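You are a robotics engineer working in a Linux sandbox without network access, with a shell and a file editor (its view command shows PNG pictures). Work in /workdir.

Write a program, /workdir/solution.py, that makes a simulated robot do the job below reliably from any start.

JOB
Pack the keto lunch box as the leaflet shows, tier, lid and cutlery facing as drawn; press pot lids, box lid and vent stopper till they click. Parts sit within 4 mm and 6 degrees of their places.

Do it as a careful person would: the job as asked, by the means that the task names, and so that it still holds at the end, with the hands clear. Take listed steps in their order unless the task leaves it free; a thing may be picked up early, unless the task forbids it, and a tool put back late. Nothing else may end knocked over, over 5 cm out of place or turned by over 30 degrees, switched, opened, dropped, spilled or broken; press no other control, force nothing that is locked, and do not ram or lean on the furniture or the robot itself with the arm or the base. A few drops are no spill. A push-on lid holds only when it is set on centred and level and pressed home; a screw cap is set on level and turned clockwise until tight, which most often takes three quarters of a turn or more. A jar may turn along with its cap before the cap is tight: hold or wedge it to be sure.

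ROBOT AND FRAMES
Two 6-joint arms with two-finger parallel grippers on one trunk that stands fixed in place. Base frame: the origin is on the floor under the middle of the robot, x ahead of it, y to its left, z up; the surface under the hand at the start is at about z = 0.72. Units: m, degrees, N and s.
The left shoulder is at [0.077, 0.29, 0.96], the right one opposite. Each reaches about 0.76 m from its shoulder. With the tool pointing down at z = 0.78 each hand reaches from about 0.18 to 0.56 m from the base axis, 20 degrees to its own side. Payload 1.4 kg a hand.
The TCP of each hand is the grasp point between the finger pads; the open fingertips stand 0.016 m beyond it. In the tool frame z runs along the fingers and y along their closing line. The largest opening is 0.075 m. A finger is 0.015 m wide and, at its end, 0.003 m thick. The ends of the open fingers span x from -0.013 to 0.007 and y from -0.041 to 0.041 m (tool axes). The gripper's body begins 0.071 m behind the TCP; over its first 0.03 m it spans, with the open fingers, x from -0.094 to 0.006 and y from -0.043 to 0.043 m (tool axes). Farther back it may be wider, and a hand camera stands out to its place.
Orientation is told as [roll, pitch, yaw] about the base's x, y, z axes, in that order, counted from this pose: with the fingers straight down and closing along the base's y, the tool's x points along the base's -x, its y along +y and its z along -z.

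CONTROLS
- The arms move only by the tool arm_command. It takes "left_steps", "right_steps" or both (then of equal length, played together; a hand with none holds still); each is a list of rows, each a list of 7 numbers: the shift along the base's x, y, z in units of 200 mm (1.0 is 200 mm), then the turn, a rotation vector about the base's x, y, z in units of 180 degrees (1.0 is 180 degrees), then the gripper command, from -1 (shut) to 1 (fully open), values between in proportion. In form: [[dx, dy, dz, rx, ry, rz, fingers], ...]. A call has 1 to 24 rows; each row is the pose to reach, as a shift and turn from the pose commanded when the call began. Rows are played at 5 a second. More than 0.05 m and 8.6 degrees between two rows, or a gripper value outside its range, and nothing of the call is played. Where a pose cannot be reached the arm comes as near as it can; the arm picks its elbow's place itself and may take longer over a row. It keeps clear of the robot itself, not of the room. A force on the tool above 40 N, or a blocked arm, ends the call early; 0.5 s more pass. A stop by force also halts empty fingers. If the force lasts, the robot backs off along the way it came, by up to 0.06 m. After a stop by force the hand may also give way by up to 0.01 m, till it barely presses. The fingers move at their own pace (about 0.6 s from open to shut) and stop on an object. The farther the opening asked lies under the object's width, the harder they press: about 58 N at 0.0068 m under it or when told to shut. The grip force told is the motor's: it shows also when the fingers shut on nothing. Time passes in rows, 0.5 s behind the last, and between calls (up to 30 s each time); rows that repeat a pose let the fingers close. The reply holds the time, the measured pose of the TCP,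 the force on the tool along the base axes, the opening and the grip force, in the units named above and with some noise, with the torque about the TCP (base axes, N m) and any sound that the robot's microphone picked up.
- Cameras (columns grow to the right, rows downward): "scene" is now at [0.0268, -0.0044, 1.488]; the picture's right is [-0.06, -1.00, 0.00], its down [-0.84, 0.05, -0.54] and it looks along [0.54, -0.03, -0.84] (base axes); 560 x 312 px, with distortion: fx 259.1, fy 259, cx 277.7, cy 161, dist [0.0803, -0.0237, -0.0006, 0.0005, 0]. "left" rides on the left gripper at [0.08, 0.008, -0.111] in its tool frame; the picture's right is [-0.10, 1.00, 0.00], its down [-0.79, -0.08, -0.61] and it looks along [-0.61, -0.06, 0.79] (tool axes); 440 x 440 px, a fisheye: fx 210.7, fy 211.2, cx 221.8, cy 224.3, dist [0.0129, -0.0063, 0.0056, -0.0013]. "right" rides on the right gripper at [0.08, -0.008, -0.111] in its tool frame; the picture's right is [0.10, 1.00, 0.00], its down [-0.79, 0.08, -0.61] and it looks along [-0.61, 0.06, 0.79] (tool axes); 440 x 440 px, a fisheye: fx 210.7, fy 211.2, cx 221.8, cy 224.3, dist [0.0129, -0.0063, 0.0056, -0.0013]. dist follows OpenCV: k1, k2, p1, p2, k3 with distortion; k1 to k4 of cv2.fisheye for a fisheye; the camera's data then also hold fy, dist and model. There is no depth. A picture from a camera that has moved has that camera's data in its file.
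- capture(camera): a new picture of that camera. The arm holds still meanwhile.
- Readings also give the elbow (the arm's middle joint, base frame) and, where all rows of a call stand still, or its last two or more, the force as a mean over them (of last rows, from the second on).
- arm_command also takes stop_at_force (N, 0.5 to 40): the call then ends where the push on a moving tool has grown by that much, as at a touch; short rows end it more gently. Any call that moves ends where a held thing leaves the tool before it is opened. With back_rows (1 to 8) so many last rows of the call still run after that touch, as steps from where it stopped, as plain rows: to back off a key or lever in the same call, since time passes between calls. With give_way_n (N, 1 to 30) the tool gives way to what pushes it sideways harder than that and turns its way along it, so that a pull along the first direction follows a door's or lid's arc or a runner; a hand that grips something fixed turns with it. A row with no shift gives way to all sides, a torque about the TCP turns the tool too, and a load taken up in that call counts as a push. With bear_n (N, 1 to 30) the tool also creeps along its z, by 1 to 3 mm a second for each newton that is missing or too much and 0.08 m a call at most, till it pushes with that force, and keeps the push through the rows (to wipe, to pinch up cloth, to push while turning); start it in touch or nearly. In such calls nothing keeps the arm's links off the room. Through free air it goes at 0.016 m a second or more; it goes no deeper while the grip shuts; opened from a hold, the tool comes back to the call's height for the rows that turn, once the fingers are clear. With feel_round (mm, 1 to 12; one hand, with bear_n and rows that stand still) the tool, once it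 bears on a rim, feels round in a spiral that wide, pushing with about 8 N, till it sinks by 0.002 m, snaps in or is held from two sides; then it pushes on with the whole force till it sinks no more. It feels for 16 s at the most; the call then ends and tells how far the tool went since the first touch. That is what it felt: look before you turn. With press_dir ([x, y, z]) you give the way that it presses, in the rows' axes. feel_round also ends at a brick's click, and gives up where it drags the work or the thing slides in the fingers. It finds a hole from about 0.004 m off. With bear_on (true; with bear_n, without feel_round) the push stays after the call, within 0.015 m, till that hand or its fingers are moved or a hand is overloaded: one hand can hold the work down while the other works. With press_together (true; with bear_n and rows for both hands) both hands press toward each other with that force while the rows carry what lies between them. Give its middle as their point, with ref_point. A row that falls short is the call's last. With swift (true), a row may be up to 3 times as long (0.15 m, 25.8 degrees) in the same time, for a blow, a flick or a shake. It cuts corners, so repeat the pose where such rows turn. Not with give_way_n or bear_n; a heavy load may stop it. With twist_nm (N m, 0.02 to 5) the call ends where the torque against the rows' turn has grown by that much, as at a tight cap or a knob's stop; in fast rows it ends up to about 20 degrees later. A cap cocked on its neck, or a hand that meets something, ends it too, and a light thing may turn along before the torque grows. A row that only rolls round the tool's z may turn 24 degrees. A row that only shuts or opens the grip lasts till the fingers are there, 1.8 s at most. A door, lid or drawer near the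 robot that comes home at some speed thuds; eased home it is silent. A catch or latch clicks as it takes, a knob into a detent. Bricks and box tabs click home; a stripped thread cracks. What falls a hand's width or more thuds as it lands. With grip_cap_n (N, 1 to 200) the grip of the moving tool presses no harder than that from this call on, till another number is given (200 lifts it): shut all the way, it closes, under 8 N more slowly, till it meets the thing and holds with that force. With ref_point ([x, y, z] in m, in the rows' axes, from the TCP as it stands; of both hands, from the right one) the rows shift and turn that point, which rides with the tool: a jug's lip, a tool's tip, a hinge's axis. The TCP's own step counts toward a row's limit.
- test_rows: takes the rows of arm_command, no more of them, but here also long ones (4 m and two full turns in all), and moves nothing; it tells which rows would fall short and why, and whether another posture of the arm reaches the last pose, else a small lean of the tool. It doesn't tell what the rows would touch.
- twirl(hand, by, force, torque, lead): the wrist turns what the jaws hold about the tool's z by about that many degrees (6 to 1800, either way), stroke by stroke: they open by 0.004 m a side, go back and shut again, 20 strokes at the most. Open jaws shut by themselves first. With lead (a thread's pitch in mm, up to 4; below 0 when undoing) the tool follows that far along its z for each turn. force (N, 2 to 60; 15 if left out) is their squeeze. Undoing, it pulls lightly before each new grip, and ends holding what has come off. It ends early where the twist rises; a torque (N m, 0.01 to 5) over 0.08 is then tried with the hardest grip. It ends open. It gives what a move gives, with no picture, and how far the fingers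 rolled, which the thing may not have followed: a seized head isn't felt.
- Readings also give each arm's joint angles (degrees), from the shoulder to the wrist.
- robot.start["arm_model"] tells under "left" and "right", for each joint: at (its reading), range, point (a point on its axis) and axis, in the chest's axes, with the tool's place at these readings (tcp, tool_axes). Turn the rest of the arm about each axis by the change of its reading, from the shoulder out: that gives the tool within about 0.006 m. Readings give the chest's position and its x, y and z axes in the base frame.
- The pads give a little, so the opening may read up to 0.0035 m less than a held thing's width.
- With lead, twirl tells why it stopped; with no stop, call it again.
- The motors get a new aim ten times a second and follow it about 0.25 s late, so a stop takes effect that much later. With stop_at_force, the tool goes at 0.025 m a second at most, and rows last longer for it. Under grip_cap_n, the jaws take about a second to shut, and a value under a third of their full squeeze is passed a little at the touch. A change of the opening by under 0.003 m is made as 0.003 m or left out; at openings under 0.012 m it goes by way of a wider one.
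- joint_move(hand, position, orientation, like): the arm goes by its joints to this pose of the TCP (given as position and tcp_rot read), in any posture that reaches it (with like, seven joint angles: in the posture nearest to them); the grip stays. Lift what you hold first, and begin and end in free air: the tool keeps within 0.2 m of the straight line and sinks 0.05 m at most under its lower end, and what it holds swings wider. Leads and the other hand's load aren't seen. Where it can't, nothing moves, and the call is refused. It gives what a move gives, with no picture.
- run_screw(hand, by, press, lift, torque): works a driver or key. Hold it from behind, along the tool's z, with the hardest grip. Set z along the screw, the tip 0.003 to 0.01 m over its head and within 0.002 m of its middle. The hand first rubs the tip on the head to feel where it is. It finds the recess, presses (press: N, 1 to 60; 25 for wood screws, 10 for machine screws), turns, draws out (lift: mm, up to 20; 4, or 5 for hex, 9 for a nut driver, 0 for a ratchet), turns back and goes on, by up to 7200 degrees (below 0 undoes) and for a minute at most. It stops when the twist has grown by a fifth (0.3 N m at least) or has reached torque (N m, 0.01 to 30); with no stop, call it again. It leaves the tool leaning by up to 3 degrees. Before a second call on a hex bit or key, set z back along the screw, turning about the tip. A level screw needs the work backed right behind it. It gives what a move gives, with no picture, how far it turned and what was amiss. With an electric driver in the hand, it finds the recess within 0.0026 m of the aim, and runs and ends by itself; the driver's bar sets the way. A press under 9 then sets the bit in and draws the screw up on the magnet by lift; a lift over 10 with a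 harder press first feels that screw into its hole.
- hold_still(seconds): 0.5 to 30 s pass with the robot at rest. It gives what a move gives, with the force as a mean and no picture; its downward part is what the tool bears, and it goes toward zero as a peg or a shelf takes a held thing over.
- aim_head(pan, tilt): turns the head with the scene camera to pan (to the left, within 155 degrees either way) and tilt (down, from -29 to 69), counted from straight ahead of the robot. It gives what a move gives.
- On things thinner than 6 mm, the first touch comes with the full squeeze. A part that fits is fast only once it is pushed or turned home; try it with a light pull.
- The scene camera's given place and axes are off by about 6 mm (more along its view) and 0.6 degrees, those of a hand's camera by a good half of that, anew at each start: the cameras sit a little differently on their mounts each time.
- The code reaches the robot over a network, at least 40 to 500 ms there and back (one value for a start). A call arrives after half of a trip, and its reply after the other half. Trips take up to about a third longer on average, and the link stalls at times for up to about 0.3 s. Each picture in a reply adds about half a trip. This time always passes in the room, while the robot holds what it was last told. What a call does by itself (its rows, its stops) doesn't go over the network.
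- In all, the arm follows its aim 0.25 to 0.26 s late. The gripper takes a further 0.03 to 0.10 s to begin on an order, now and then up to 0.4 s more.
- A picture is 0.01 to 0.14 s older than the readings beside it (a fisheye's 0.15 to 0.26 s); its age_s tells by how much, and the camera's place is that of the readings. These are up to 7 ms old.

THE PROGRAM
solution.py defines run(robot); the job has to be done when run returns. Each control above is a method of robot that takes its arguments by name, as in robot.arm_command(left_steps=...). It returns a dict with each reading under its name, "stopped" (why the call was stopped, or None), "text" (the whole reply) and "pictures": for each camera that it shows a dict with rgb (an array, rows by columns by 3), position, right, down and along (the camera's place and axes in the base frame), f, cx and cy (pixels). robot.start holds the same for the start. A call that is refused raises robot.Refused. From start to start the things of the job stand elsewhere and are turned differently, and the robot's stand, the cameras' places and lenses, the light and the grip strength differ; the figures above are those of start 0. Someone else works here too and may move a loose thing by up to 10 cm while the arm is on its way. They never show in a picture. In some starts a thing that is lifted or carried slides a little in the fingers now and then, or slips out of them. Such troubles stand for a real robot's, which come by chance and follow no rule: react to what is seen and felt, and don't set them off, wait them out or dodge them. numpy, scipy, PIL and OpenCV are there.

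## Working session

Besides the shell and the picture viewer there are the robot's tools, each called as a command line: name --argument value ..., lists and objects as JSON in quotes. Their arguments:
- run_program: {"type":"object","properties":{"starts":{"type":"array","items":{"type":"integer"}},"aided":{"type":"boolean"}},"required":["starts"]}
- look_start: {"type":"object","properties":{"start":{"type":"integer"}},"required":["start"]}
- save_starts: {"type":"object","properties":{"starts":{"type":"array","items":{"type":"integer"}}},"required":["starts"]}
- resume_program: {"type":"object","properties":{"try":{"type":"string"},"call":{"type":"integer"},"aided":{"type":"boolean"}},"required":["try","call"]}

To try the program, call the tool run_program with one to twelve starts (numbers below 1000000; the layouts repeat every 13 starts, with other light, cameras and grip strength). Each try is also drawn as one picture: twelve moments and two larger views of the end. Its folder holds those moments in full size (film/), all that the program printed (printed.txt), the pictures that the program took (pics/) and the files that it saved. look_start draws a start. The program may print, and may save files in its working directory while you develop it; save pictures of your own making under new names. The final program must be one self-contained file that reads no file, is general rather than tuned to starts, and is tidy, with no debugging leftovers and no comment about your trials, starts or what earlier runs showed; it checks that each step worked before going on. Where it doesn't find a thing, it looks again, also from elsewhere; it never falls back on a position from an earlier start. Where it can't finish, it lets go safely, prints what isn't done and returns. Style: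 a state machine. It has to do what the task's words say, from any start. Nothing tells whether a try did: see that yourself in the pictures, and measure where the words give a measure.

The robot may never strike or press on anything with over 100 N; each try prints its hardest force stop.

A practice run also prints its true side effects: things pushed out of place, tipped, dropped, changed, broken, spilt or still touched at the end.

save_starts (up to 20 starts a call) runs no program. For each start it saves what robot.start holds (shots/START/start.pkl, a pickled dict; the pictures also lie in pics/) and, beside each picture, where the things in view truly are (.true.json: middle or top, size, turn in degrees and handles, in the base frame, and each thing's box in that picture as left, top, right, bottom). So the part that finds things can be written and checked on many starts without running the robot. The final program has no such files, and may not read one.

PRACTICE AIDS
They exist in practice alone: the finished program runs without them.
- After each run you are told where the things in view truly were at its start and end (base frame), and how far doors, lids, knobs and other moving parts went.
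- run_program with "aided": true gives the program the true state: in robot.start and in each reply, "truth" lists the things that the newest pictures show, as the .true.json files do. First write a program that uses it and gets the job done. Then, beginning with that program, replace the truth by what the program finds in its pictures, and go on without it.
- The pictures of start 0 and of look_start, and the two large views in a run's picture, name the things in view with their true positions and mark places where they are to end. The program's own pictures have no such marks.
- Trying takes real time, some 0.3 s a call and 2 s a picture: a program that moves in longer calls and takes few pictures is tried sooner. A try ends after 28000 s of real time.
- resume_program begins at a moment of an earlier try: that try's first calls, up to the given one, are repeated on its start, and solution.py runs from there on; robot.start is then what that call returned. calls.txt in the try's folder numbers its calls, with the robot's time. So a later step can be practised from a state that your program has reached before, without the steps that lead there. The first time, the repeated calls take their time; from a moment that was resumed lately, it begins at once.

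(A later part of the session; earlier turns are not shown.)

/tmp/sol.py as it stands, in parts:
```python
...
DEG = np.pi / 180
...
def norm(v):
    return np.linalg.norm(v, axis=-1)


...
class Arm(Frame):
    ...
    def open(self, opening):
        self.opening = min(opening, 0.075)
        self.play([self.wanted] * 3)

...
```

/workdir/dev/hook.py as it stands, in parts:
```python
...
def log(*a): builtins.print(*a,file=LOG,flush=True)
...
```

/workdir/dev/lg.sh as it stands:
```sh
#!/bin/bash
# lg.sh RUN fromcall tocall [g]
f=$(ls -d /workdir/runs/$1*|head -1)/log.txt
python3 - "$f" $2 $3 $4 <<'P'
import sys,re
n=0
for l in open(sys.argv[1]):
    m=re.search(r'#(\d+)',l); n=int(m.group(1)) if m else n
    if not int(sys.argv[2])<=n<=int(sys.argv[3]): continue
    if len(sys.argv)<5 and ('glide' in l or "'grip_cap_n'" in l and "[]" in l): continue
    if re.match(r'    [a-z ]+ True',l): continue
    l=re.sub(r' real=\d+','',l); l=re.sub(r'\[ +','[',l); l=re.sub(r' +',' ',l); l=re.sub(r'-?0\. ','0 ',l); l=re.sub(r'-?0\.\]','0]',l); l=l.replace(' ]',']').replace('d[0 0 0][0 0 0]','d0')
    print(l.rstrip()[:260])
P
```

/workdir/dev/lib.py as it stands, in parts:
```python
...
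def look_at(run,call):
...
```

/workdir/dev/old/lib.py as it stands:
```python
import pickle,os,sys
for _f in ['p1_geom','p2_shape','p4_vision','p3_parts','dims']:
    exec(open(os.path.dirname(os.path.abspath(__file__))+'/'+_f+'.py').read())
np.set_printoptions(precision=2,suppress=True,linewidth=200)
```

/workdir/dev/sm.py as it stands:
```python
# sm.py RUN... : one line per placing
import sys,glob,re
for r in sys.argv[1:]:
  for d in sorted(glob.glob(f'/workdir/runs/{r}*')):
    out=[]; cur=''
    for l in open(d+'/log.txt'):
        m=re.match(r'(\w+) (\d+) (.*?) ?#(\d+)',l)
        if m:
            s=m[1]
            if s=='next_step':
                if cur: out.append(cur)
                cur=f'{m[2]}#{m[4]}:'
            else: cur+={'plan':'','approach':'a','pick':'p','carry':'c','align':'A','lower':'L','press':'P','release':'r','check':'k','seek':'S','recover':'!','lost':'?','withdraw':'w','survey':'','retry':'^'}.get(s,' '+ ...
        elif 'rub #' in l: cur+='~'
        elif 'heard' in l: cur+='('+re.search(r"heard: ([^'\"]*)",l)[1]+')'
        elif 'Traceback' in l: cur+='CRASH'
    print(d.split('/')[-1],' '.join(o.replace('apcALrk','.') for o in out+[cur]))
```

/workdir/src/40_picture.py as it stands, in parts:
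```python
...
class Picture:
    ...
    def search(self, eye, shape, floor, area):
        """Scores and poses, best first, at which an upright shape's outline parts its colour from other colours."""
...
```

```bash
cd /workdir/dev && ./lg.sh 023_start36 178 215 g; ./lg.sh 023_start33 165 184 g
```

```text
 look #178 cam[0.7 0.1 -0.4] | err[0.1 -12.8 0.4] tilt 0.2/0
 glide #179 miss [2.7 -2.7 7.9][-0.6 -0.8 -0.2] bias [0.5 -1. 1.3][0 -0.1 -0.1] F [2.8, 0.3, -1.2]
carry 4 pot #179 t=550
 look #181 cam[0.8 -0.1 -0.2] | pot 59 0.89 d0 | err[0 -12.2 0.3] tilt 1.8/2 | off[-22.2 304.7 81.9][-1.1 1.6 130.3] lift 81.9 Fz -2.4 w 42.6
 look #184 cam[0.2 0.3 0.1] | box 162 0.77 d[-0.1 -0.1 0][0 0 0] | pot 59 0.83 d0 | err[2. -10.2 -0.7] tilt 1.0/1 | off[0.1 -1.2 94.1][-0.6 -0.2 0.7] lift 94.3 Fz -0.2 w 42.3
 glide #185 miss [0.5 0.9 0.6][0.1 0 -0.1] bias [0.5 -1. 1.3][0 -0.1 -0.1] F [-1.9, 0.6, -1.1]
align 4 pot #185 t=566
 glide #186 miss [0.1 0.1 -0.8][0.3 0.1 0] bias [0.8 -0.5 1.6][0 -0.2 -0.2] F [1.3, 0.2, -1.1]
 look #187 cam[0.2 -0.3 0.2] | box 139 0.88 d0 | pot 52 0.72 d0 | err[1.3 -10.6 -0.8] tilt 0.5/0 | off[0.4 0.5 11.][0.3 -0.1 -0.1] lift 11.1 Fz -1.1 w 42.3
lower 4 pot #187 t=571
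 glide #188 miss [-1.6 0.1 -1.6][0 0.2 0.2] bias [0.8 -0.5 1.2][0.2 -0.1 -0.2] F [-1.4, 0.0, -1.3]
 look #189 cam[-0.1 -0.2 0.4] | box 138 0.88 d0 | pot 46 0.65 d0 | err[0.8 -10.4 -1.] tilt 0.2/0 | off[-0.9 1.5 0.9][0.2 0.2 -0.3] lift 1.0 Fz -1.3 w 42.3
release 4 pot #189 t=577
 glide #192 miss [3. -1.1 3.2][0.1 -0.5 -0.1] bias [0 0 0][0 0 0] F [-1.1, 0.3, -0.3]
check 4 pot #193 t=586
 look #194 cam[0.1 -0.5 0.3] | box 143 0.83 d[0 -0.5 0][0 0 0] | pot 57 0.91 d[1.1 2.6 -0.6][8.4 -0.3 0] | err[1.9 -11.5 0.4] tilt 8.2/5 | off[-0.3 4.2 -0.6][8.4 -0.3 -0.3] lift 2.6 Fz -2.8 w 50.5
 look #196 cam[-0.2 0.3 0.2] | box 137 0.77 d[0 0.2 0][0 0 0] | cradle 76 0.59 d0 | pot 65 0.91 d[0 0.5 -0.2][0.7 0 0] | err[2.2 -11.8 0.2] tilt 9.0/5 | off[-0.3 4.7 -0.7][9.1 -0.3 -0.3] lift 2.7 Fz -0.5 w 50.5
 look #198 cam[0.5 0 0.5] | box 92 0.91 d[-0.2 0.6 0][0 0 0.1] | cradle 138 0.72 d0 | pot 65 0.79 d[-0.7 -1.2 0.8][-1.3 1.1 0] | err[2.2 -10.9 0.9] tilt 7.7/5 | off[-1. 3.4 -0.1][7.8 0.8 -0.2] lift 2.9 Fz -0.9 w 50.5
 errors 1:0.45 2:0.72 4:1.31
 truth [0.371, -0.287, 0.744] [0.724, 0.764] -70.0 0
 truth [0.299, -0.286, 0.745] [0.723, 0.768] 136.0 5
next_step 4 pot #198 t=595
plan 4 pot #198 t=595
 grasp right lean 4 yaw -40 -> -50 [301.3 -297.2 763.9] [302. -299. 764.]
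approach 4 pot #198 t=595
 look #200 cam[0.3 0.6 0.3] | pot 61 0.92 d[0 0.2 0][0.2 0 0] | err[2.1 -11.1 0.9] tilt 7.9/5
pick 4 pot #200 t=602
 glide #201 miss [0.5 -0.4 1.1][0.1 0.1 0.1] bias [0 0 0][0 0 0] F [-0.2, -0.2, -0.1]
 look #202 cam[0.4 0.1 0.6] | pot 58 0.87 d[-0.1 0.5 -0.2][0.5 0.1 0] | err[2.6 -11.2 0.7] tilt 8.4/5
 glide #203 miss [-0.2 -0.3 0.1][0.1 -0.2 0] bias [0.3 -0.2 0.6][0 0 0] F [1.8, 0.6, -0.6]
 #204 {'grip_cap_n': 12} [] w 0.0426 g 13.5 F [-0.4, 0.1, 0.2]
 #205 {'grip_cap_n': 12} [] w 0.0426 g 13.4 F [0.8, -0.1, 0.5]
 look #206 cam[0.1 -0.1 0.1] | err[2.8 -11.2 0.5] tilt 8.3/5
 glide #207 miss [2.1 -0.7 1.7][0 -0.3 -0.2] bias [0.2 -0.3 0.6][0.1 -0.1 0] F [1.8, -0.8, -1.0]
retry 4 pot #207 t=623
 glide #208 miss [-1. 0.1 -0.6][0 0.3 0] bias [0.2 -0.3 0.6][0.1 -0.1 0] F [1.4, -1.1, 1.0]
align 4 pot #208 t=628
 glide #209 miss [1. -0.2 1.2][0.2 -0.1 -0.4] bias [0.2 -0.3 0.6][0.1 -0.1 0] F [-0.6, 0.1, -0.1]
 glide #210 miss [0.6 0.7 0.5][0 -0.2 0] bias [0.7 -0.5 1.2][0.2 -0.1 -0.1] F [1.6, 0.0, -1.4]
 look #211 cam[0.4 -0.2 0.2] | box 98 0.73 d0 | pot 61 0.83 d0 | err[2. -10.9 -0.1] tilt 0.5/4 | off[0.8 0.7 9.6][0 -0.1 -0.1] lift 9.7 Fz -1.4 w 42.6
lower 4 pot #211 t=639
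 glide #212 miss [-0.9 0.3 -0.8][0.1 0.3 -0.2] bias [1. -0.1 1.5][0.2 -0.2 -0.2] F [-1.8, 0.0, 0.7]
 look #213 cam[0.2 -0.1 -0.1] | box 100 0.73 d0 | pot 49 0.81 d0 | err[2.3 -11.3 -0.4] tilt 0.3/4 | off[-0.7 1.2 -0.6][0.4 0.2 0.1] lift -0.4 Fz 0.7 w 42.6
release 4 pot #213 t=645
 glide #165 miss [2.2 -0.6 6.7][0.1 -0.7 -0.2] bias [1.1 0.3 1.][0 -0.2 -0.1] F [3.8, -0.2, -1.7]
carry 5 egg #165 t=516
 look #168 cam[-0.1 -1. 0.2] | egg 28 0.82 d0 | err[1.3 -4.9 0.5] tilt 2.0/2 | off[180 56.4 81.2][-0.3 1.3 -0.3] lift 79.6 Fz -2.2 w 41.8
 look #170 cam[-0.1 -0.3 0.4] | box 151 0.79 d[0 0.1 0][0 0 0] | egg 28 0.74 d0 | err[1.3 -5.1 1.1] tilt 1.9/2 | off[-2.4 1.1 89.7][0 1.2 -0.7] lift 90.2 Fz -0.2 w 41.8
 glide #171 miss [1. -0.5 1.][0 -0.3 0.1] bias [1.1 0.3 1.][0 -0.2 -0.1] F [0.5, 0.0, -1.1]
align 5 egg #171 t=528
 glide #172 miss [0.2 -0.1 0][-0.2 0 -0.1] bias [1.6 0 1.5][0 -0.4 0] F [-3.4, 1.4, 0.0]
 look #173 cam[0 0 0.6] | box 105 0.63 d[-0.2 -0.2 0][0 0 0] | egg 17 0.74 d0 | err[0.9 -6. 0.9] tilt 0.6/1 | off[-0.1 -0.1 10.6][0.1 -0.1 0] lift 10.6 Fz 0.0 w 41.8
lower 5 egg #173 t=534
 glide #174 miss [-0.9 0.2 -2.9][0.2 0.3 0.1] bias [1.7 0 1.5][-0.1 -0.4 0] F [-0.3, 0.4, 0.3]
 look #175 cam[-0.4 -0.1 -0.3] | box 83 0.68 d[-0.1 -0.2 0][0 0 0] | egg 14 0.73 d0 | err[0.4 -6.3 0.7] tilt 0.5/1 | off[0.8 -0.5 1.4][-0.1 -0.2 -0.2] lift 1.4 Fz 0.3 w 41.8
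release 5 egg #175 t=540
 glide #178 miss [2.8 -0.1 3.7][-0.1 -0.6 0.1] bias [0 0 0][0 0 0] F [0.9, -0.4, -1.9]
check 5 egg #179 t=550
 look #180 cam[-0.2 0 0] | box 157 0.75 d[0 0.3 0][0 0 0.1] | egg 25 0.80 d[-0.2 0.9 0.1][-0.2 0 0] | err[-0.6 -5.7 1.4] tilt 0.7/9 | off[0.5 0.9 0.1][-0.2 0 0] lift 0.2 Fz -2.4 w 48.8
 look #182 cam[-0.1 -0.1 -0.1] | box 119 0.84 d[0.1 0 0][0 0 0] | cradle 112 0.81 d0 | ice pack 69 0.82 d[2.6 -1.1 -0.1][0 0.2 -0.5] | egg 16 0.42 d[0.1 -3.9 -0.2][-0.6 -0.9 0] | err[-1. -9.3 1.3] tilt 0.8/9 | off[0.6 -2.9 -0.1][-0.8 -0.9 0] lift 0.4 Fz -0.2 w
 look #184 cam[0 -0.3 0.2] | box 118 0.88 d[-0.2 0 0][0 0 0] | cradle 116 0.67 d0 | ice pack 94 0.84 d[-3.5 1.2 -0.3][0 0 0.7] | egg 16 0.68 d[-0.5 2.9 1.5][0.9 0.7 0] | err[-1.1 -6.6 2.8] tilt 0.5/9 | off[0.1 0 1.4][0.1 -0.2 0] lift 1.5 Fz -0.4 w 48.8
 errors 1:0.30 2:0.51 5:0.36
 truth [0.374, -0.374, 0.753] [0.721, 0.785] -89.0 9
next_step 6 egg #184 t=562
plan 6 egg #184 t=562
 grasp right lean 8 yaw -30 -> 0 [560.8 -246.6 765.1] [301.6 -381. 762.6]
approach 6 egg #184 t=562
```

```bash
cd /workdir/dev && cat > gl.py <<'E'
import sys,glob,re,numpy as np
np.set_printoptions(precision=1,suppress=True,linewidth=200)
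V=lambda s:np.array(s.split(),float)
A={}
for d in sorted(glob.glob(f'/workdir/runs/{sys.argv[1]}*')):
    prev=None
    for l in open(d+'/log.txt'):
        m=re.match(r'(\w+) (\d+) (.*?) ?#(\d+)',l)
        if m: st=m; k=0; looked=False
        elif l.startswith('  look'):
            o=re.search(r'off\[(.*?)\]',l)
            if st[1]=='lower' and not looked and o: A.setdefault(('lower off',st[3]),[]).append(V(o[1]))
            looked=True; k=0
        elif l.startswith('    glide'):
            v=V(re.search(r'miss \[(.*?)\]',l)[1])
            if st[1]=='lower' and not looked and k==0: A.setdefault(('lower',st[3]),[]).append(v); A.setdefault(('before',st[3]),[]).append(prev)
            if st[1]=='pick' and looked and k==0: A.setdefault(('pick' ,st[3]),[]).append(v)
            k+=1; prev=v
for n in sorted({k[1] for k in A}):
    print('%-14s'%n,' | '.join(f'{k} {len(A[k,n])} {np.mean(A[k,n],0)} {np.std(A[k,n],0)}' for k in('before','lower','lower off') if (k,n) in A))
E
python3 gl.py 023; cat > t39.py <<'E'
from lib import *
import re
R=[]
for d in sorted(glob.glob('/workdir/runs/023*'))[:8]:
    run=os.path.basename(d); last=None
    for l in open(d+'/log.txt'):
        m=re.match(r'(\w+) (\d+) (.*?) ?#(\d+)',l)
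        if m: st=m; first=True
        elif l.startswith('  look'):
            c=int(re.search(r'#(\d+)',l)[1])
            if st[1]=='lower' and first and st[3] in('pot','egg','cheese','cradle','olive cup','almond cup','blueberry cup'):
                a=look_at(run,last)[0].arm; b=look_at(run,c)[0].arm
                R.append(np.array([b.ordered-a.ordered,a.ordered-a.joints,b.ordered-b.joints,a.wanted-a.joints,b.wanted-b.joints])/DEG)
            first=False; last=c
R=np.array(R)
for i,n in enumerate(('dq','lag before','lag after','miss before','miss after')): print(n,R[:,i].mean(0),R[:,i].std(0))
E
timeout 300 python3 t39.py
```

```text
almond cup     before 10 [ 0.1 -0.2  0.2] [0.4 0.4 0.5] | lower 10 [-0.8  0.  -1.2] [0.6 0.6 0.3] | lower off 10 [0.4 0.3 0.1] [0.5 0.7 0.3]
blueberry cup  before 12 [ 0.  -0.1 -0.1] [0.5 0.3 0.7] | lower 12 [-0.5 -0.  -1.1] [0.4 0.6 0.5] | lower off 12 [0.5 0.3 0.1] [0.9 0.5 0.6]
box            before 12 [ 0.3  0.6 -2.2] [0.9 0.9 0.8] | lower 12 [-0.3  0.  -4. ] [0.7 0.7 0.9] | lower off 12 [0.2 1.1 2.6] [0.9 1.1 0.9]
cheese         before 29 [ 0.1 -0.  -0.1] [0.6 0.4 0.5] | lower 29 [-1.4  1.1 -2.3] [1.2 1.1 1.3] | lower off 29 [0.7 1.2 1.1] [1.3 1.6 1.2]
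cradle         before 12 [ 0.   0.1 -0.4] [0.4 0.4 0.6] | lower 12 [-0.8  0.  -0.9] [0.4 0.5 0.4] | lower off 12 [ 0.   0.8 -0.4] [0.5 0.6 0.4]
divider        before 41 [ 0.1 -0.2  0.1] [0.6 0.5 0.5] | lower 41 [-1.1  0.2 -1.8] [1.6 0.5 2. ] | lower off 41 [ 1.  -0.7 12.8] [ 2.6  0.8 21.1]
egg            before 22 [ 0.1  0.  -0.1] [0.5 0.3 0.7] | lower 22 [-0.7  0.  -1.8] [0.4 0.5 0.4] | lower off 22 [ 0.7 -0.   0.7] [0.6 0.4 0.4]
fork           before 11 [ 0.2 -0.1  0.4] [0.5 0.4 0.5] | lower 11 [-0.9  0.4 -1.2] [0.4 0.5 0.4] | lower off 11 [0.4 0.9 0.1] [0.5 0.5 0.4]
ice pack       before 25 [ 0.1 -0.3  0.4] [0.5 0.5 0.6] | lower 25 [-1.1  0.1 -1.2] [0.8 0.6 0.6] | lower off 25 [-0.5 -0.6  4. ] [1.4 1.3 1.1]
lid            before 24 [ 0.1 -0.1 -0.4] [0.7 0.7 1.1] | lower 24 [-0.9  0.1 -3.9] [1.5 0.6 1.6] | lower off 24 [0.1 1.  3.4] [0.7 1.7 1.5]
olive cup      before 15 [0.5 0.  0.3] [0.5 0.4 0.7] | lower 15 [-0.9  0.4 -0.7] [0.7 0.3 0.4] | lower off 15 [ 0.8 -0.4 -0.3] [0.9 0.5 0.7]
pot            before 24 [ 0.2  0.  -0.2] [0.4 0.4 0.5] | lower 24 [-0.6  0.1 -1. ] [0.5 0.5 0.6] | lower off 24 [ 0.2 -0.1 -0.1] [0.6 0.8 0.8]
pot lid        before 44 [-0.3 -0.2 -0.8] [0.7 0.8 1.1] | lower 44 [-0.6 -0.8 -2.3] [0.7 1.  1.1] | lower off 44 [ 1.1 -0.2  1.7] [1.3 0.7 1.1]
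spoon          before 11 [0.2 0.  0.4] [0.4 0.4 0.3] | lower 11 [-0.6 -0.4 -1.8] [0.5 0.5 0.8] | lower off 11 [-0.3  0.5  0.5] [0.6 0.5 0.7]
stopper        before 27 [ 0.2 -0.   0.2] [0.4 0.5 0.7] | lower 27 [-0.7  0.3 -2.8] [0.5 0.5 1.1] | lower off 27 [0.3 0.1 2.6] [0.6 0.3 1.1]
tier           before 23 [-0.2 -0.  -0.1] [0.6 0.5 1.2] | lower 23 [-0.2 -0.4 -2.7] [0.6 0.8 1. ] | lower off 23 [-0.7  0.3  1.4] [0.8 0.7 1. ]
dq [ 0.01  1.97  0.68 -2.67  0.02  0.  ] [0.11 0.41 0.48 0.89 0.1  0.1 ]
lag before [-0.02 -0.1  -0.08 -0.09 -0.04 -0.04] [0.13 0.15 0.14 0.2  0.11 0.14]
lag after [-0.01  0.11 -0.01 -0.16 -0.04 -0.03] [0.12 0.21 0.13 0.22 0.13 0.15]
miss before [-0.02  0.04  0.03 -0.08 -0.03 -0.01] [0.1  0.15 0.12 0.15 0.1  0.12]
miss after [-0.01  0.24  0.11 -0.13 -0.02 -0.  ] [0.12 0.16 0.11 0.2  0.15 0.14]
```

```bash
cd /workdir/dev && grep -A1 "^plan [56] " ../runs/023*/log.txt | grep grasp | cut -c12-90; cat zz.py; timeout 100 python3 zz.py 023_start33:175:70 023_start33:180:70 023_start33:182:70 023_start33:184:70
```

```text
_start26/log.txt-  grasp right lean 20 yaw 0 -> -0 [ 564.  -319.8  765.1] [ 370
_start26/log.txt-  grasp right lean 8 yaw 110 -> -0 [ 563.5 -242.   765.2] [ 29
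_start27/log.txt-  grasp right lean 24 yaw 0 -> -0 [ 562.9 -320.3  765.1] [ 370
_start27/log.txt-  grasp right lean 8 yaw 110 -> -0 [ 565.4 -243.4  765.3] [ 30
_start28/log.txt-  grasp right lean 24 yaw 0 -> -0 [ 565.8 -319.4  764.9] [ 379
_start28/log.txt-  grasp right lean 12 yaw 0 -> -0 [ 567.  -242.8  765.2] [ 308
_start29/log.txt-  grasp right lean 20 yaw 0 -> -0 [ 565.4 -321.3  765.2] [ 374
_start29/log.txt-  grasp right lean 0 yaw -90 -> -0 [ 565.7 -246.6  765. ] [ 30
_start31/log.txt-  grasp right lean 24 yaw -10 -> -0 [ 556.8 -322.6  765.2] [ 3
_start31/log.txt-  grasp right lean 8 yaw -80 -> -0 [ 558.8 -247.3  765.2] [ 30
_start32/log.txt-  grasp right lean 20 yaw 0 -> -0 [ 545.4 -332.5  765.1] [ 360
_start32/log.txt-  grasp right lean 4 yaw 80 -> -0 [ 549.1 -255.1  765.1] [ 291
_start33/log.txt-  grasp right lean 20 yaw 0 -> 0 [ 559.2 -323.2  765. ] [ 371.
_start33/log.txt-  grasp right lean 8 yaw -30 -> 0 [ 560.8 -246.6  765.1] [ 301
_start34/log.txt-  grasp right lean 20 yaw -10 -> -0 [ 527.  -325.3  765.2] [ 3
_start34/log.txt-  grasp right lean -8 yaw -60 -> -0 [ 524.5 -252.1  764.7] [ 2
_start35/log.txt-  grasp right lean 20 yaw -10 -> -1 [ 553.7 -330.3  765.3] [ 3
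_start35/log.txt-  grasp right lean 0 yaw -50 -> -1 [ 557.5 -255.8  764.9] [ 30
_start36/log.txt-  grasp right lean 20 yaw 0 -> -0 [ 560.3 -330.3  765.2] [ 370
_start36/log.txt-  grasp right lean -0 yaw 100 -> -0 [ 561.2 -251.6  765.1] [ 3
_start37/log.txt-  grasp right lean 24 yaw 0 -> -0 [ 555.8 -322.3  765.1] [ 371
_start37/log.txt-  grasp right lean 8 yaw 0 -> -1 [ 558.8 -245.6  765.3] [ 302.
from lib import *
# zz.py RUN:CALL:u:v:half ... raw zoom with believed outline (small dots)
ims=[]
for a in sys.argv[1:]:
    run,c,*r=a.split(':'); J,state,truth=look_at(run,int(c)); b=J.bench; t=J.thing; T=b.known
    rim=b.picture.outlines([x.shape for x in T+b.fingers],[inv(b.camera.pose)@x.pose for x in T+b.fingers],range(len(T)))
    if len(r)==3: u,v,h=map(int,r)
    else: h=int(r[0]); u,v=b.picture.project(apply(inv(b.camera.pose)@t.pose,t.shape.middle)).astype(int).clip(h,439-h)
    s=400/(2*h); im=255*(b.picture.rgb/255*1.15).clip(0,1)**.8
    im=cv2.resize(im[v-h:v+h,u-h:u+h,::-1].astype(np.uint8),(400,400),interpolation=cv2.INTER_CUBIC)
    for p in rim.pixel: cv2.circle(im,tuple(int(x*16) for x in (p-[u-h,v-h]+.5)*s-.5),14,(0,255,0),-1,cv2.LINE_AA,4)
    cv2.putText(im,f'{run[-2:]} {c} {state}',(5,20),0,.6,(255,255,255)); ims.append(im)
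montage(ims,min(3,len(ims)))
```

View /workdir/v/a.png

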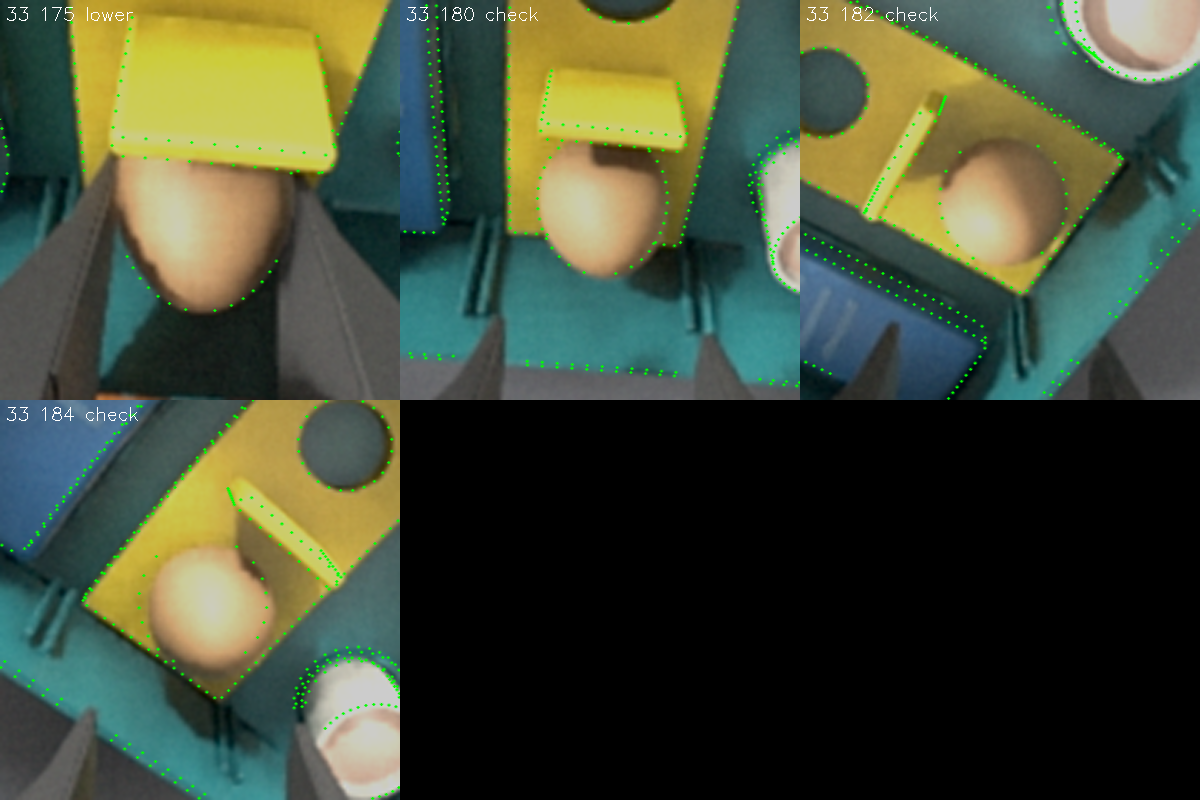

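```bash
cd /workdir/dev && ./lg.sh 023_start29 76 150 g | cut -c1-230 | grep -v "^ errors\|^next_step\|^plan"
```

```text
 glide #76 miss [1.5 -0.7 1.6][-0.3 -0.1 0.3] bias [1.1 -1.2 1.2][-0.2 -0.2 -0.1] F [0.8, 0.5, -1.1]
align 2 ice pack #76 t=236
 glide #77 miss [-0.6 0.2 -1.4][0.1 0.3 -0.1] bias [1.9 -1.5 2.][-0.4 -0.3 0.1] F [-0.9, 0.2, -0.6]
 look #78 cam[-0.1 0.1 0] | box 107 0.74 d[0 0 0][0 -0.1 0] | ice pack 51 0.75 d[0 0 0.1][0 0 0] | err[7.9 -6. 1.] tilt 10.9/11 | off[-2.6 -0.5 15.1][-0.3 11. 0.1] lift 10.7 Fz -0.6 w 49.2
lower 2 ice pack #78 t=242
 glide #79 miss [-0.6 -1.5 -0.7][-0.1 0.3 0.1] bias [1.6 -1.4 1.3][-0.3 -0.1 0] F [-3.9, 1.1, 0.3]
 glide #80 miss [-0.7 2.5 -0.9][0.3 0.1 0] bias [1.6 -1.4 1.3][-0.3 -0.1 0] F [0.2, -0.7, -0.9]
 look #81 cam[-0.2 0 -0.2] | box 102 0.72 d[0 0 0][0 -0.1 0] | ice pack 49 0.75 d0 | err[6.9 -5.9 0.4] tilt 11.2/11 | off[-0.5 -0.5 3.5][-0.1 11.2 0] lift -1.1 Fz -0.9 w 49.2
release 2 ice pack #81 t=254
 glide #84 miss [2.2 -1. 3.4][-0.2 -0.6 -0.1] bias [0 0 0][0 0 0] F [1.2, -0.5, -2.9]
check 2 ice pack #85 t=264
 look #86 cam[0.9 0.1 -0.2] | box 146 0.73 d[0.2 0.6 0][0 0 0] | ice pack 80 0.68 d[0.8 -0.3 -2.5][-0.4 -5.9 0] | err[8.8 -6.2 -0.5] tilt 5.9/0 | off[1.1 -0.9 -2.5][-0.4 -5.9 -0.2] lift 0.5 Fz -2.6 w 56.2
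 look #88 cam[-0.2 -0.2 -0.2] | box 82 0.91 d[0.1 0 0][0 0 0] | cradle 146 0.82 d[0 0 0][0 -0.1 0] | ice pack 94 0.87 d[-0.2 0 -0.7][0.2 -1.3 0.3] | err[8.8 -6.7 -1.2] tilt 7.1/0 | off[0.9 -0.9 -3.3][-0.3 -7.2 0.2] lift 0.2 Fz 0.7
 look #90 cam[0.2 -0.5 -0.1] | box 121 0.81 d[0 -0.1 0][0 0 0] | cradle 101 0.62 d0 | ice pack 85 0.55 d[0.3 0.3 0.3][0.1 0.1 -0.1] | err[8.4 -6.4 -0.8] tilt 7.1/0 | off[1.1 -0.6 -3.][-0.2 -7.1 0] lift 0.4 Fz 0.4 w 56.2
 truth [0.329, -0.452, 0.733] [0.724, 0.742] 89.0 0
 grasp right lean 8 yaw -1 -> -0 [338. -460.2 746.2] [337.6 -458.4 749.4]
approach 2 ice pack #90 t=276
 look #92 cam[0.4 0.2 -0.2] | ice pack 80 0.69 d[0 -0.1 -0.1][-0.2 0.3 0] | err[8.9 -6.5 -1.] tilt 6.7/0
pick 2 ice pack #92 t=281
 glide #93 miss [0.6 0.2 0.2][0 0 0.3] bias [0 0 0][0 0 0] F [-1.1, 0.4, -0.4]
 look #94 cam[-0.2 -0.2 0.2] | ice pack 76 0.43 d[0 0 0.4][0 0.8 0] | err[8.9 -6.4 -0.6] tilt 5.9/0
 glide #95 miss [0.6 -0.3 0.1][-0.1 0.1 -0.4] bias [0.3 0.1 0.1][0 0 0.1] F [-1.9, 0.6, -0.9]
 #96 {'grip_cap_n': 200} [] w 0.0502 g 54.6 F [-1.5, -0.2, -0.3]
 look #97 cam[-0.3 -0.6 0] | err[7.3 -6.2 -0.5] tilt 10.9/0
 glide #98 miss [3. -3.1 4.4][-0.7 -0.8 0] bias [0.6 0 0.1][0 0 0] F [2.4, -1.2, -1.7]
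retry 2 ice pack #98 t=301
 glide #99 miss [0.2 -1.1 0.9][-0.4 0 0.1] bias [0.6 0 0.1][0 0 0] F [-1.1, 0.2, -0.3]
align 2 ice pack #99 t=307
 glide #100 miss [2.5 -3.1 3.][-0.5 -0.5 -0.1] bias [0.6 0 0.1][0 0 0] F [-1.4, 0.0, -1.5]
 glide #101 miss [0.5 -0.9 1.2][-0.2 -0.2 0.2] bias [1.9 -1.6 1.7][-0.3 -0.2 -0.1] F [-0.7, 0.2, -0.2]
 glide #102 miss [-0.1 -0.6 0.5][-0.2 -0.2 0.1] bias [2.1 -2. 2.2][-0.4 -0.3 0] F [-1.4, -0.6, -1.8]
 look #103 cam[-0.2 -0.6 -0.2] | box 110 0.74 d[-0.2 0 0][0 0 0] | ice pack 57 0.45 d[-0.1 0.2 0.3][0.1 -0.2 0] | err[7.1 -6.2 -0.5] tilt 10.9/0 | off[-2.7 0.4 13.4][0.2 10.7 -0.1] lift 9.0 Fz -1.8 w 50.2
lower 2 ice pack #103 t=323
 glide #104 miss [-1.1 -0.2 -1.1][0 0.3 0] bias [2.1 -2.3 2.5][-0.5 -0.4 0] F [1.2, 0.4, -1.0]
 glide #105 miss [0.7 0.7 -0.2][0 0 0.1] bias [2.1 -2.3 2.5][-0.5 -0.4 0] F [-0.8, -0.1, -1.7]
 look #106 cam[0.1 0 0] | box 105 0.72 d[-0.1 0 0][0 0 0] | ice pack 54 0.45 d[0 0.2 0.2][0 -0.1 0] | err[7.6 -6.3 0.3] tilt 11.1/1 | off[1.1 0.9 3.1][0.1 10.9 0] lift -1.5 Fz -1.7 w 50.2
release 2 ice pack #106 t=335
 glide #109 miss [2. -1.2 3.4][-0.1 -0.5 -0.3] bias [0 0 0][0 0 0] F [0.2, 0.3, -2.0]
check 2 ice pack #110 t=345
 look #111 cam[0.4 0.4 -0.1] | box 159 0.73 d[-0.2 0.1 0][0 0 0.1] | ice pack 78 0.79 d[3.2 -1.2 -0.9][-2.1 -4.1 -0.1] | err[8.3 -6.4 -1.7] tilt 4.2/6 | off[5.2 0 -0.9][-2.1 -4.1 -0.2] lift 3.1 Fz -2.3 w 56.0
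 look #113 cam[-0.3 -0.1 0.1] | box 83 0.90 d[0.2 0 0][0 0 0] | cradle 145 0.78 d0 | ice pack 94 0.85 d[0 -0.5 -0.2][1.4 -3. 0] | err[9. -7. -1.8] tilt 6.9/6 | off[5.3 -0.5 -1.1][-0.6 -7.1 -0.1] lift 2.7 Fz 0.1 w 56.0
 look #115 cam[-0.3 -0.7 -0.1] | box 121 0.82 d[0 -0.2 0.1][0 0 0] | cradle 104 0.63 d0 | ice pack 85 0.72 d[0.5 0.4 0.6][-0.1 -0.2 0] | err[8.3 -6.6 -1.1] tilt 7.1/6 | off[5.7 -0.1 -0.5][-0.8 -7.3 -0.1] lift 3.5 Fz -2.0 w 56.0
 truth [0.329, -0.447, 0.736] [0.724, 0.747] 89.0 6
 grasp right lean 16 yaw -2 -> -0 [336.4 -455.3 748.9] [336.5 -458.1 749.6]
approach 2 ice pack #115 t=357
 look #117 cam[1.2 0.9 0] | ice pack 76 0.78 d[0.1 0 -0.1][-0.4 0.2 0.1] | err[8.5 -6.5 -1.2] tilt 6.9/6
pick 2 ice pack #117 t=362
 glide #118 miss [0.9 0.4 0.3][-0.1 0 0.2] bias [0 0 0][0 0 0] F [0.6, 1.0, 0.7]
 look #119 cam[1.3 0.2 0] | ice pack 67 0.66 d[0 0 0.6][0.4 0.3 -0.1] | err[9.6 -6.4 -0.6] tilt 6.5/6
 glide #120 miss [-0.1 0.2 -0.9][0.5 0 0.1] bias [0.4 0.2 0.2][0 0 0.1] F [0.3, 0.6, 0.1]
 #121 {'grip_cap_n': 200} [] w 0.0 g 38.3 F [-0.6, 3.2, 6.2]
withdraw 2 ice pack #121 t=376
 glide #123 miss [2.5 -0.4 3.][-0.6 -0.4 0.2] bias [0.4 0.3 -0.3][0.2 0 0.1] F [0.6, -0.5, -1.7]
 grasp right lean 16 yaw -2 -> -0 [337.7 -455. 749.5] [337.9 -458. 749.6]
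approach 2 ice pack #124 t=385
 look #126 cam[0.6 2.5 -0.4] | ice pack 76 0.67 d[-9.9 -0.1 -0.1][-0.3 0.9 -0.4] | err[7.5 -3.1 1.3] tilt 5.6/0
pick 2 ice pack #126 t=387
 glide #127 miss [1. -0.7 0.7][-0.1 -0.1 -0.2] bias [0.4 0.3 -0.3][0.2 0 0.1] F [-0.7, 1.3, -1.8]
 look #128 cam[-0.4 2.7 -0.9] | ice pack 65 0.49 d[0.8 0.8 0][0.1 0.4 0.3] | err[6.4 -2.7 1.4] tilt 5.2/0
 glide #129 miss [-0.6 1.4 0.3][-0.1 0.1 -0.2] bias [0.9 -0.1 0.1][0.2 0 0] F [0.0, 0.2, 0.1]
 #130 {'grip_cap_n': 200} [] w 0.0498 g 53.7 F [0.5, -0.5, 0.4]
 look #131 cam[-0.1 1.8 -0.6] | err[7.3 -2.2 1.] tilt 10.5/0
 glide #132 miss [5.9 -2.1 4.9][-0.7 -1.2 0.2] bias [0.6 0.6 0.2][0.1 0 -0.1] F [1.5, -0.5, -0.4]
retry 2 ice pack #132 t=408
 glide #133 miss [1.6 -3.3 1.][-0.4 -0.3 -0.2] bias [0.6 0.6 0.2][0.1 0 -0.1] F [0.2, -1.0, -0.6]
align 2 ice pack #133 t=413
 glide #134 miss [1.7 -3.2 2.1][-0.6 -0.5 -0.2] bias [0.6 0.6 0.2][0.1 0 -0.1] F [0.2, 0.1, -0.6]
 glide #135 miss [2.8 -2.8 2.1][-0.5 -0.3 0.3] bias [1.4 -1. 1.2][-0.2 -0.2 -0.2] F [-0.5, 0.9, -1.3]
 glide #136 miss [1. 0.2 1.3][-0.1 -0.3 -0.2] bias [2.8 -2.4 2.3][-0.4 -0.4 0] F [-0.2, 0.1, -1.3]
 look #137 cam[0.2 2.8 -0.6] | box 100 0.79 d[0.1 0 0][0 0 0] | ice pack 51 0.41 d[0 -0.8 -0.2][0.1 -0.1 0] | err[8.1 -1.8 1.2] tilt 10.9/1 | off[0.2 0.4 11.8][0.5 10.6 0.6] lift 7.7 Fz -1.3 w 49.8
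 glide #138 miss [-0.5 -0.1 0][0 0.1 0.4] bias [3.3 -2.3 2.9][-0.5 -0.6 -0.1] F [-0.7, 0.3, -0.9]
 look #139 cam[-0.2 0.5 -0.3] | box 96 0.80 d[0.1 0 0][0 0 0] | ice pack 51 0.43 d[0 -0.4 -0.1][0.1 -0.1 0] | err[9.1 -1.9 0.8] tilt 11.1/1 | off[-1.9 -0.7 13.4][0.1 10.8 -0.2] lift 8.8 Fz -0.9 w 49.8
lower 2 ice pack #139 t=436
 glide #140 miss [0.9 1.4 -0.6][0.1 0.1 0.3] bias [3.1 -2.3 2.9][-0.5 -0.5 0.1] F [-1.5, -0.5, -0.4]
 glide #141 miss [-0.4 5.7 -1.][1.1 0.1 0] bias [3.1 -2.3 2.9][-0.5 -0.5 0.1] F [2.0, -1.8, -2.1]
 look #142 cam[0.2 1.5 -0.5] | box 92 0.79 d[0.1 0 0][0 0 0] | ice pack 46 0.48 d[0 -0.4 -0.1][0 -0.1 0] | err[9.3 -1.6 0.7] tilt 12.1/2 | off[-2.7 -1. 3.3][0.1 11.8 0.2] lift -1.0 Fz -2.1 w 49.8
release 2 ice pack #142 t=448
 glide #145 miss [2.9 -0.8 2.1][-0.2 -0.5 0.2] bias [0 0 0][0 0 0] F [-1.1, 0.5, -1.3]
check 2 ice pack #146 t=458
 look #147 cam[0.8 0.3 0.5] | box 141 0.76 d[3.8 0.9 0][0 0 0] | ice pack 75 0.66 d[1.2 -0.2 -1.4][0.1 -3.1 -0.1] | err[10.1 -6. 1.2] tilt 2.9/0 | off[-0.9 -0.9 -1.4][0.1 -3.1 0] lift 0.0 Fz -2.5 w 55.9
 look #149 cam[-0.3 -0.1 0.1] | box 82 0.90 d[0.6 0.1 0][0 0 -0.1] | cradle 146 0.81 d0 | ice pack 94 0.85 d[0.4 -0.4 -1.4][-0.1 -2.5 -0.2] | err[10.5 -6.5 -0.1] tilt 5.4/0 | off[-0.5 -1.3 -2.7][0 -5.6 -0.1] lift -0.3 Fz 0.6 w 55.
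```

```bash
cd /workdir && grep -ho "heard[^]]*" runs/02[0-3]*/log.txt | sort | uniq -c | sort -rn | head -20; grep -ho "#[0-9]* {[^}]*} \[[^]]*\]" runs/023*/log.txt | sed 's/^#[0-9]* {[^}]*} //; s/[0-9.]\+/N/g' | sort | uniq -c | sort -rn | cut -c1-300 | head -20; cd dev; python3 sm.py 023 | cut -c1-900
```

```text
     47 heard: snap'
      4 heard: snap', 'stops so far: 1, the hardest at 40 N'
      1 heard: pop'
    638 ['stops so far: N, the hardest at N N']
    429 []
     40 ['heard: snap']
     12 ["right hand out of reach, approached as far as the arm can: row N (row N: the arm would meet the robot's body; short by N m and N degrees)", 'stops so far: N, the hardest at N N']
      4 ['heard: snap', 'stops so far: N, the hardest at N N']
      3 ['stops so far: N, the hardest at N N', 'stopped in row N (right hand): the force on the tool passed its limit at N N (the readings are from after the stop); the commanded pose is now the measured one']
      2 ['stopped in row N (left hand): the held thing left the tool; the commanded pose is now the measured one']
      1 ['heard: pop']
023_start26 0#15:. 1#39:. 2#63:. 3#93:ap 3#97:a 3#99:. 4#127:. 5#155:. 6#182:. 7#212:. 8#243:. 9#271:. 9#293:apcALP(snap)rk 10#323:. 10#346:apcALP(snap)rk 11#378:. 12#411:. 13#441:. 13#464:. 14#494:. 15#521:. 16#548:. 17#575:. 17#598:apcALP(snap)rk 18#632:apcALP(snap)rk 19#658:. 20#685:. 21#713: finish park
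023_start27 0#15:. 1#40:. 2#65:. 3#95:. 4#125:. 5#155:. 6#183:. 7#211:. 8#242:. 9#270:. 9#292:apcALP(snap)rk 10#323:. 10#346:apcALP(snap)rk 11#376:. 12#404:. 12#436:ap^ALrk 13#465:. 13#488:. 14#519:. 14#546:a 14#549:S 14#568:S 14#588:S 14#608: give_up 15#608:. 16#637:. 17#666:. 17#691:apcALP(snap)rk 18#727:apcALP^ALP^ALP^ALPr(snap)k 19#811:. 20#839:. 21#868: finish park
023_start28 0#15:. 1#38:. 2#62:. 2#91:ap^ALrk 2#117:ap^ALrk 2#142: give_up 3#142:. 4#170:. 5#201:. 6#230:. 7#259:. 8#284:. 9#312:. 9#336:apcALP(snap)rk 10#364:. 10#387:apcALP(snap)rk 11#417:. 12#447:. 13#478:. 13#503:. 14#530:. 15#558:. 16#583:. 17#610:. 17#636:apcALP(snap)rk 18#670:apcALP(snap)rk 19#696:. 20#724:. 21#752: finish park
023_start29 0#15:. 1#38:. 2#62:. 2#90:ap^ALrk 2#115:apw 2#124:ap^ALrk 3#151:. 4#176:. 5#205:. 6#233:. 7#263:. 8#296:. 9#325:. 9#347:apcALP(snap)rk 10#381:. 10#404:apcALP(snap)rk 11#436:. 12#466:. 13#497:. 13#521:. 14#550:S 14#552:. 15#581:. 15#614:ap^ALrk 15#638:ap^ALrk 16#661:ap 16#666:. 17#696:. 17#719:apcALP(snap)rk 18#754:apcAL~P(snap)rk 19#788:. 20#816:. 21#847: finish park
023_start30 0#15:. 1#40:. 2#64:. 2#101:ap^ALrk 2#126:apw 2#135:a 2#137:ap 2#142:a 2#144:ap! 2#157:apcAL!cAL!cAL!cAL!cAL!cA!cAL!cA!cAL!cA!cAL!cA! finish put_back let_go park
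023_start31 0#15:. 1#41:. 2#66:. 2#94:ap^ALrk 2#119:ap! 2#130:ap^ALrk 2#158: give_up 3#158:. 4#185:. 4#217:ap^ALrk 5#241:. 6#272:. 7#303:apcAL~rk 7#340:ap^AL~^AL~rk 7#377:ap^AL~^AL~rk 8#415:. 8#444:ap^ALrk 9#469:. 9#492:apcALP(snap)rk 10#524:. 10#547:apcALP(snap)rk 11#577:. 12#607:. 13#639:. 13#665:. 14#695:. 15#724:. 16#755:. 17#783:. 17#807:apcALP(snap)rk 18#843:apcALP(snap)rk 19#871:. 20#906:. 21#936: finish park
023_start32 0#15:. 1#40:. 2#65:. 3#94:. 4#123:. 5#153:. 6#179:. 7#209:. 8#234:. 9#264:. 9#286:apcAL~P(snap)rk 10#320:. 10#345:apcALP(snap)rk 11#379:. 12#411:. 13#441:. 13#464:. 14#494:. 15#521:. 16#553:. 17#583:. 17#607:apcALP(snap)rk 18#642:apcALP(snap)rk 19#670:. 20#699:. 21#728: finish park
023_start33 0#15:. 1#40:. 2#68:ap 2#72:a 2#74:. 3#102:. 4#128:. 5#155:. 6#184:. 7#213:. 8#241:. 9#269:. 9#291:apcALP(snap)rk 10#321:. 10#345:apcALP(snap)rk 11#376:. 12#409:apcAL~^AL~^AL~^AL~rk 13#478:. 13#501:. 13#532:ap^ALrk 14#557:S 14#565:ap 14#570:a 14#573:ap 14#577:ap 14#581:a 14#583:S 14#602: give_up 15#602:. 16#632:. 17#666:. 17#690:apcAL~^AL~P^ALP(snap)rk 18#753:apcALP^ALP^ALP^ALPr(snap)k 19#848:. 20#876:. 21#904: finish park
023_start34 0#15:. 1#38:. 2#62:. 2#92:ap^ALrk 2#117:ap^ALrk 2#142: give_up 3#142:. 4#168:. 5#193:. 6#220:. 7#245:apcAL~^AL~rk 8#285:. 8#312:ap^ALrk 9#336:. 9#361:apcALP(snap)rk 10#394:. 10#419:apcALP(snap)rk 11#453:. 12#483:. 13#514:. 13#537:. 14#568:. 15#598:. 15#628:ap^ALrk 15#651:. 15#680: give_up 16#680:. 17#710:. 17#733:apcALP(snap)rk 18#770:apcALP(snap)rk 19#800:. 20#832:. 21#867: finish park
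023_start35 0#15:. 1#39:. 2#63:. 2#92:ap^ALrk 3#119:. 4#147:ap 4#152:a 4#154:S 4#157:. 5#187:. 6#217:. 7#245:. 8#276:. 9#305:. 9#329:apcALP(snap)rk 10#365:. 10#391:apcALP(snap)rk 11#423:. 12#452:. 13#482:. 13#507:. 14#538:. 15#566:. 16#595:. 17#625:. 17#649:apcAL~P(snap)rk 18#691:apcALP^ALP^ALP^(snap)AL(pop)Prk 19#772:. 20#802:. 21#832: finish park
023_start36 0#15:. 1#38:. 2#62:. 2#90:ap^ALrk 2#115:ap^ALrk 2#139: give_up 3#139:. 4#167:. 4#198:ap^ALrk 5#220:. 6#247:. 7#274:ap 7#278:a 7#280:. 8#305:. 9#340:. 9#363:apcALP(snap)rk 10#391:. 10#414:apcALP(snap)rk 11#444:apcAL~^AL~^AL~^AL~rk 11#511:ap^AL~^AL~^AL~^AL~rk 12#573:apcAL~^AL~^AL~^AL~rk 12#638:apcAL~^AL~^AL~^AL~rk 12#719:. 13#749:. 13#773:. 14#802:. 15#832:. 16#862:. 16#892:ap^ALrk 17#919:. 17#943:apcALP(snap)rk 18#980:apcALP(snap)rk 19#1010:. 20#1041:. 21#1072: finish park
023_start37 0#15:. 1#38:. 2#62:. 3#93:. 4#121:. 5#152:. 6#182:. 7#209:. 8#238:. 9#266:. 9#288:apcALP(snap)rk 10#319:. 10#342:apcALP(snap)rk 11#374:. 12#403:. 13#434:. 13#459:. 14#489:. 15#518:. 16#548:. 17#578:apc!?w 17#594:S 17#596:apc!?w 17#611:S 17#613:. 17#638:apcALP(snap)rk 18#675:apcALP^ALP^ALP^ALPrk 18#769:ap^ALP^ALP^ALP^ALPr(snap)k 19#861:. 20#893:. 21#923: finish park
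```

```bash
cd /workdir && python3 - <<'E'
import glob,re,numpy as np
np.set_printoptions(precision=1,suppress=True)
V=lambda s:np.array(s.split(),float); R=[];C=[]
for d in sorted(glob.glob('runs/023*')):
    for l in open(d+'/log.txt'):
        m=re.match(r'(\w+) (\d+) (.*?) ?#(\d+)',l)
        if m: st=m; got=False; k=0
        elif l.startswith('    glide'):
            v=V(re.search(r'miss \[(.*?)\]',l)[1]); k+=1
            if st[1]=='lower' and st[3]=='cheese' and k==1: C.append((d[-2:],st[2],v))
        elif 'grip_cap_n' in l and st[1]=='pick' and not got: got=True; R.append((np.linalg.norm(v),d[-2:],st[3],st[4],v))
R.sort(key=lambda r:-r[0]); print(len(R)); [print(r[1:]) for r in R[:8]]; print(*[f'{a}:{b}{v}' for a,b,v in C])
E
grep -A1 "^plan [78] " runs/023_start{26,27,28,29}/log.txt | grep grasp | cut -c12-110
```

```text
313
('30', 'ice pack', '146', array([  0.6, -14.5,  -8.3]))
('37', 'almond cup', '491', array([-2.9,  3.2, -5.3]))
('30', 'ice pack', '159', array([-2.6, -1.8, -5.6]))
('36', 'blueberry cup', '864', array([ 1.3, -0.3,  5.1]))
('31', 'box', '17', array([-2.1, -0. , -4.5]))
('26', 'cheese', '214', array([-2.5, -0.6, -3.9]))
('35', 'pot lid', '307', array([-1.1,  1.3, -3.5]))
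('29', 'almond cup', '554', array([ 1. , -2. ,  3.1]))
26:7[-0.2  1.  -1.9] 26:8[-0.5  0.1 -1.6] 27:7[-0.5  0.4 -1. ] 27:8[-1.3  0.3 -0.7] 28:7[-0.7  0.6 -1.8] 28:8[-0.1 -0.1 -0.9] 29:7[-0.1 -0.9 -1.3] 29:8[-0.4  0.9 -2.1] 31:7[-3.4  0.8 -4. ] 31:7[-3.4  2.9 -4.3] 31:7[-1.4  0.7 -4.4] 31:7[-2.8  1.9 -3.7] 31:7[-3.   1.3 -4.6] 31:8[-1.7  2.7 -3.7] 31:8[-2.8  2.1 -2.5] 32:7[-0.3  0.2 -0.9] 32:8[-1.1  0.3 -1.2] 33:7[-1.6  0.6 -1.8] 33:8[-1.3  1.8 -1.2] 34:7[-3.2  3.8 -3.8] 34:7[-4.   1.7 -4.3] 34:8[-1.8  2.9 -3.6] 34:8[-0.2  2.5 -2.3] 35:7[-1.9  0.6 -1.9] 35:8[ 0.1 -0.4 -0.8] 36:7[-1.   0.1 -1.9] 36:8[-1.   1.6 -0.7] 37:7[ 0.2  0.9 -0.6] 37:8[-1.7 -0.2 -2. ]
art26/log.txt-  grasp right lean 32 yaw 0 -> -20 [ 638.7 -320.3  749.5] [ 367.9 -457.9  765.9]
art26/log.txt-  grasp right lean 36 yaw 10 -> -110 [ 637.7 -245.2  749.1] [ 301.3 -455.   766.2]
art27/log.txt-  grasp right lean 32 yaw -0 -> -20 [ 638.4 -320.8  749.7] [ 367.3 -458.1  765.8]
art27/log.txt-  grasp right lean 28 yaw 10 -> -101 [ 638.5 -244.9  749.8] [ 299.5 -454.9  766.5]
art28/log.txt-  grasp right lean 32 yaw 0 -> -20 [ 640.  -319.   749.3] [ 375.6 -456.3  765.4]
art28/log.txt-  grasp right lean 36 yaw -0 -> -110 [ 639.3 -243.1  748.7] [ 309.2 -454.   765.6]
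art29/log.txt-  grasp right lean 32 yaw 0 -> -20 [ 638.5 -320.   749.2] [ 369.6 -462.7  765.9]
art29/log.txt-  grasp right lean 28 yaw 10 -> -100 [ 638.2 -243.8  749.4] [ 302.5 -460.4  766.8]
```

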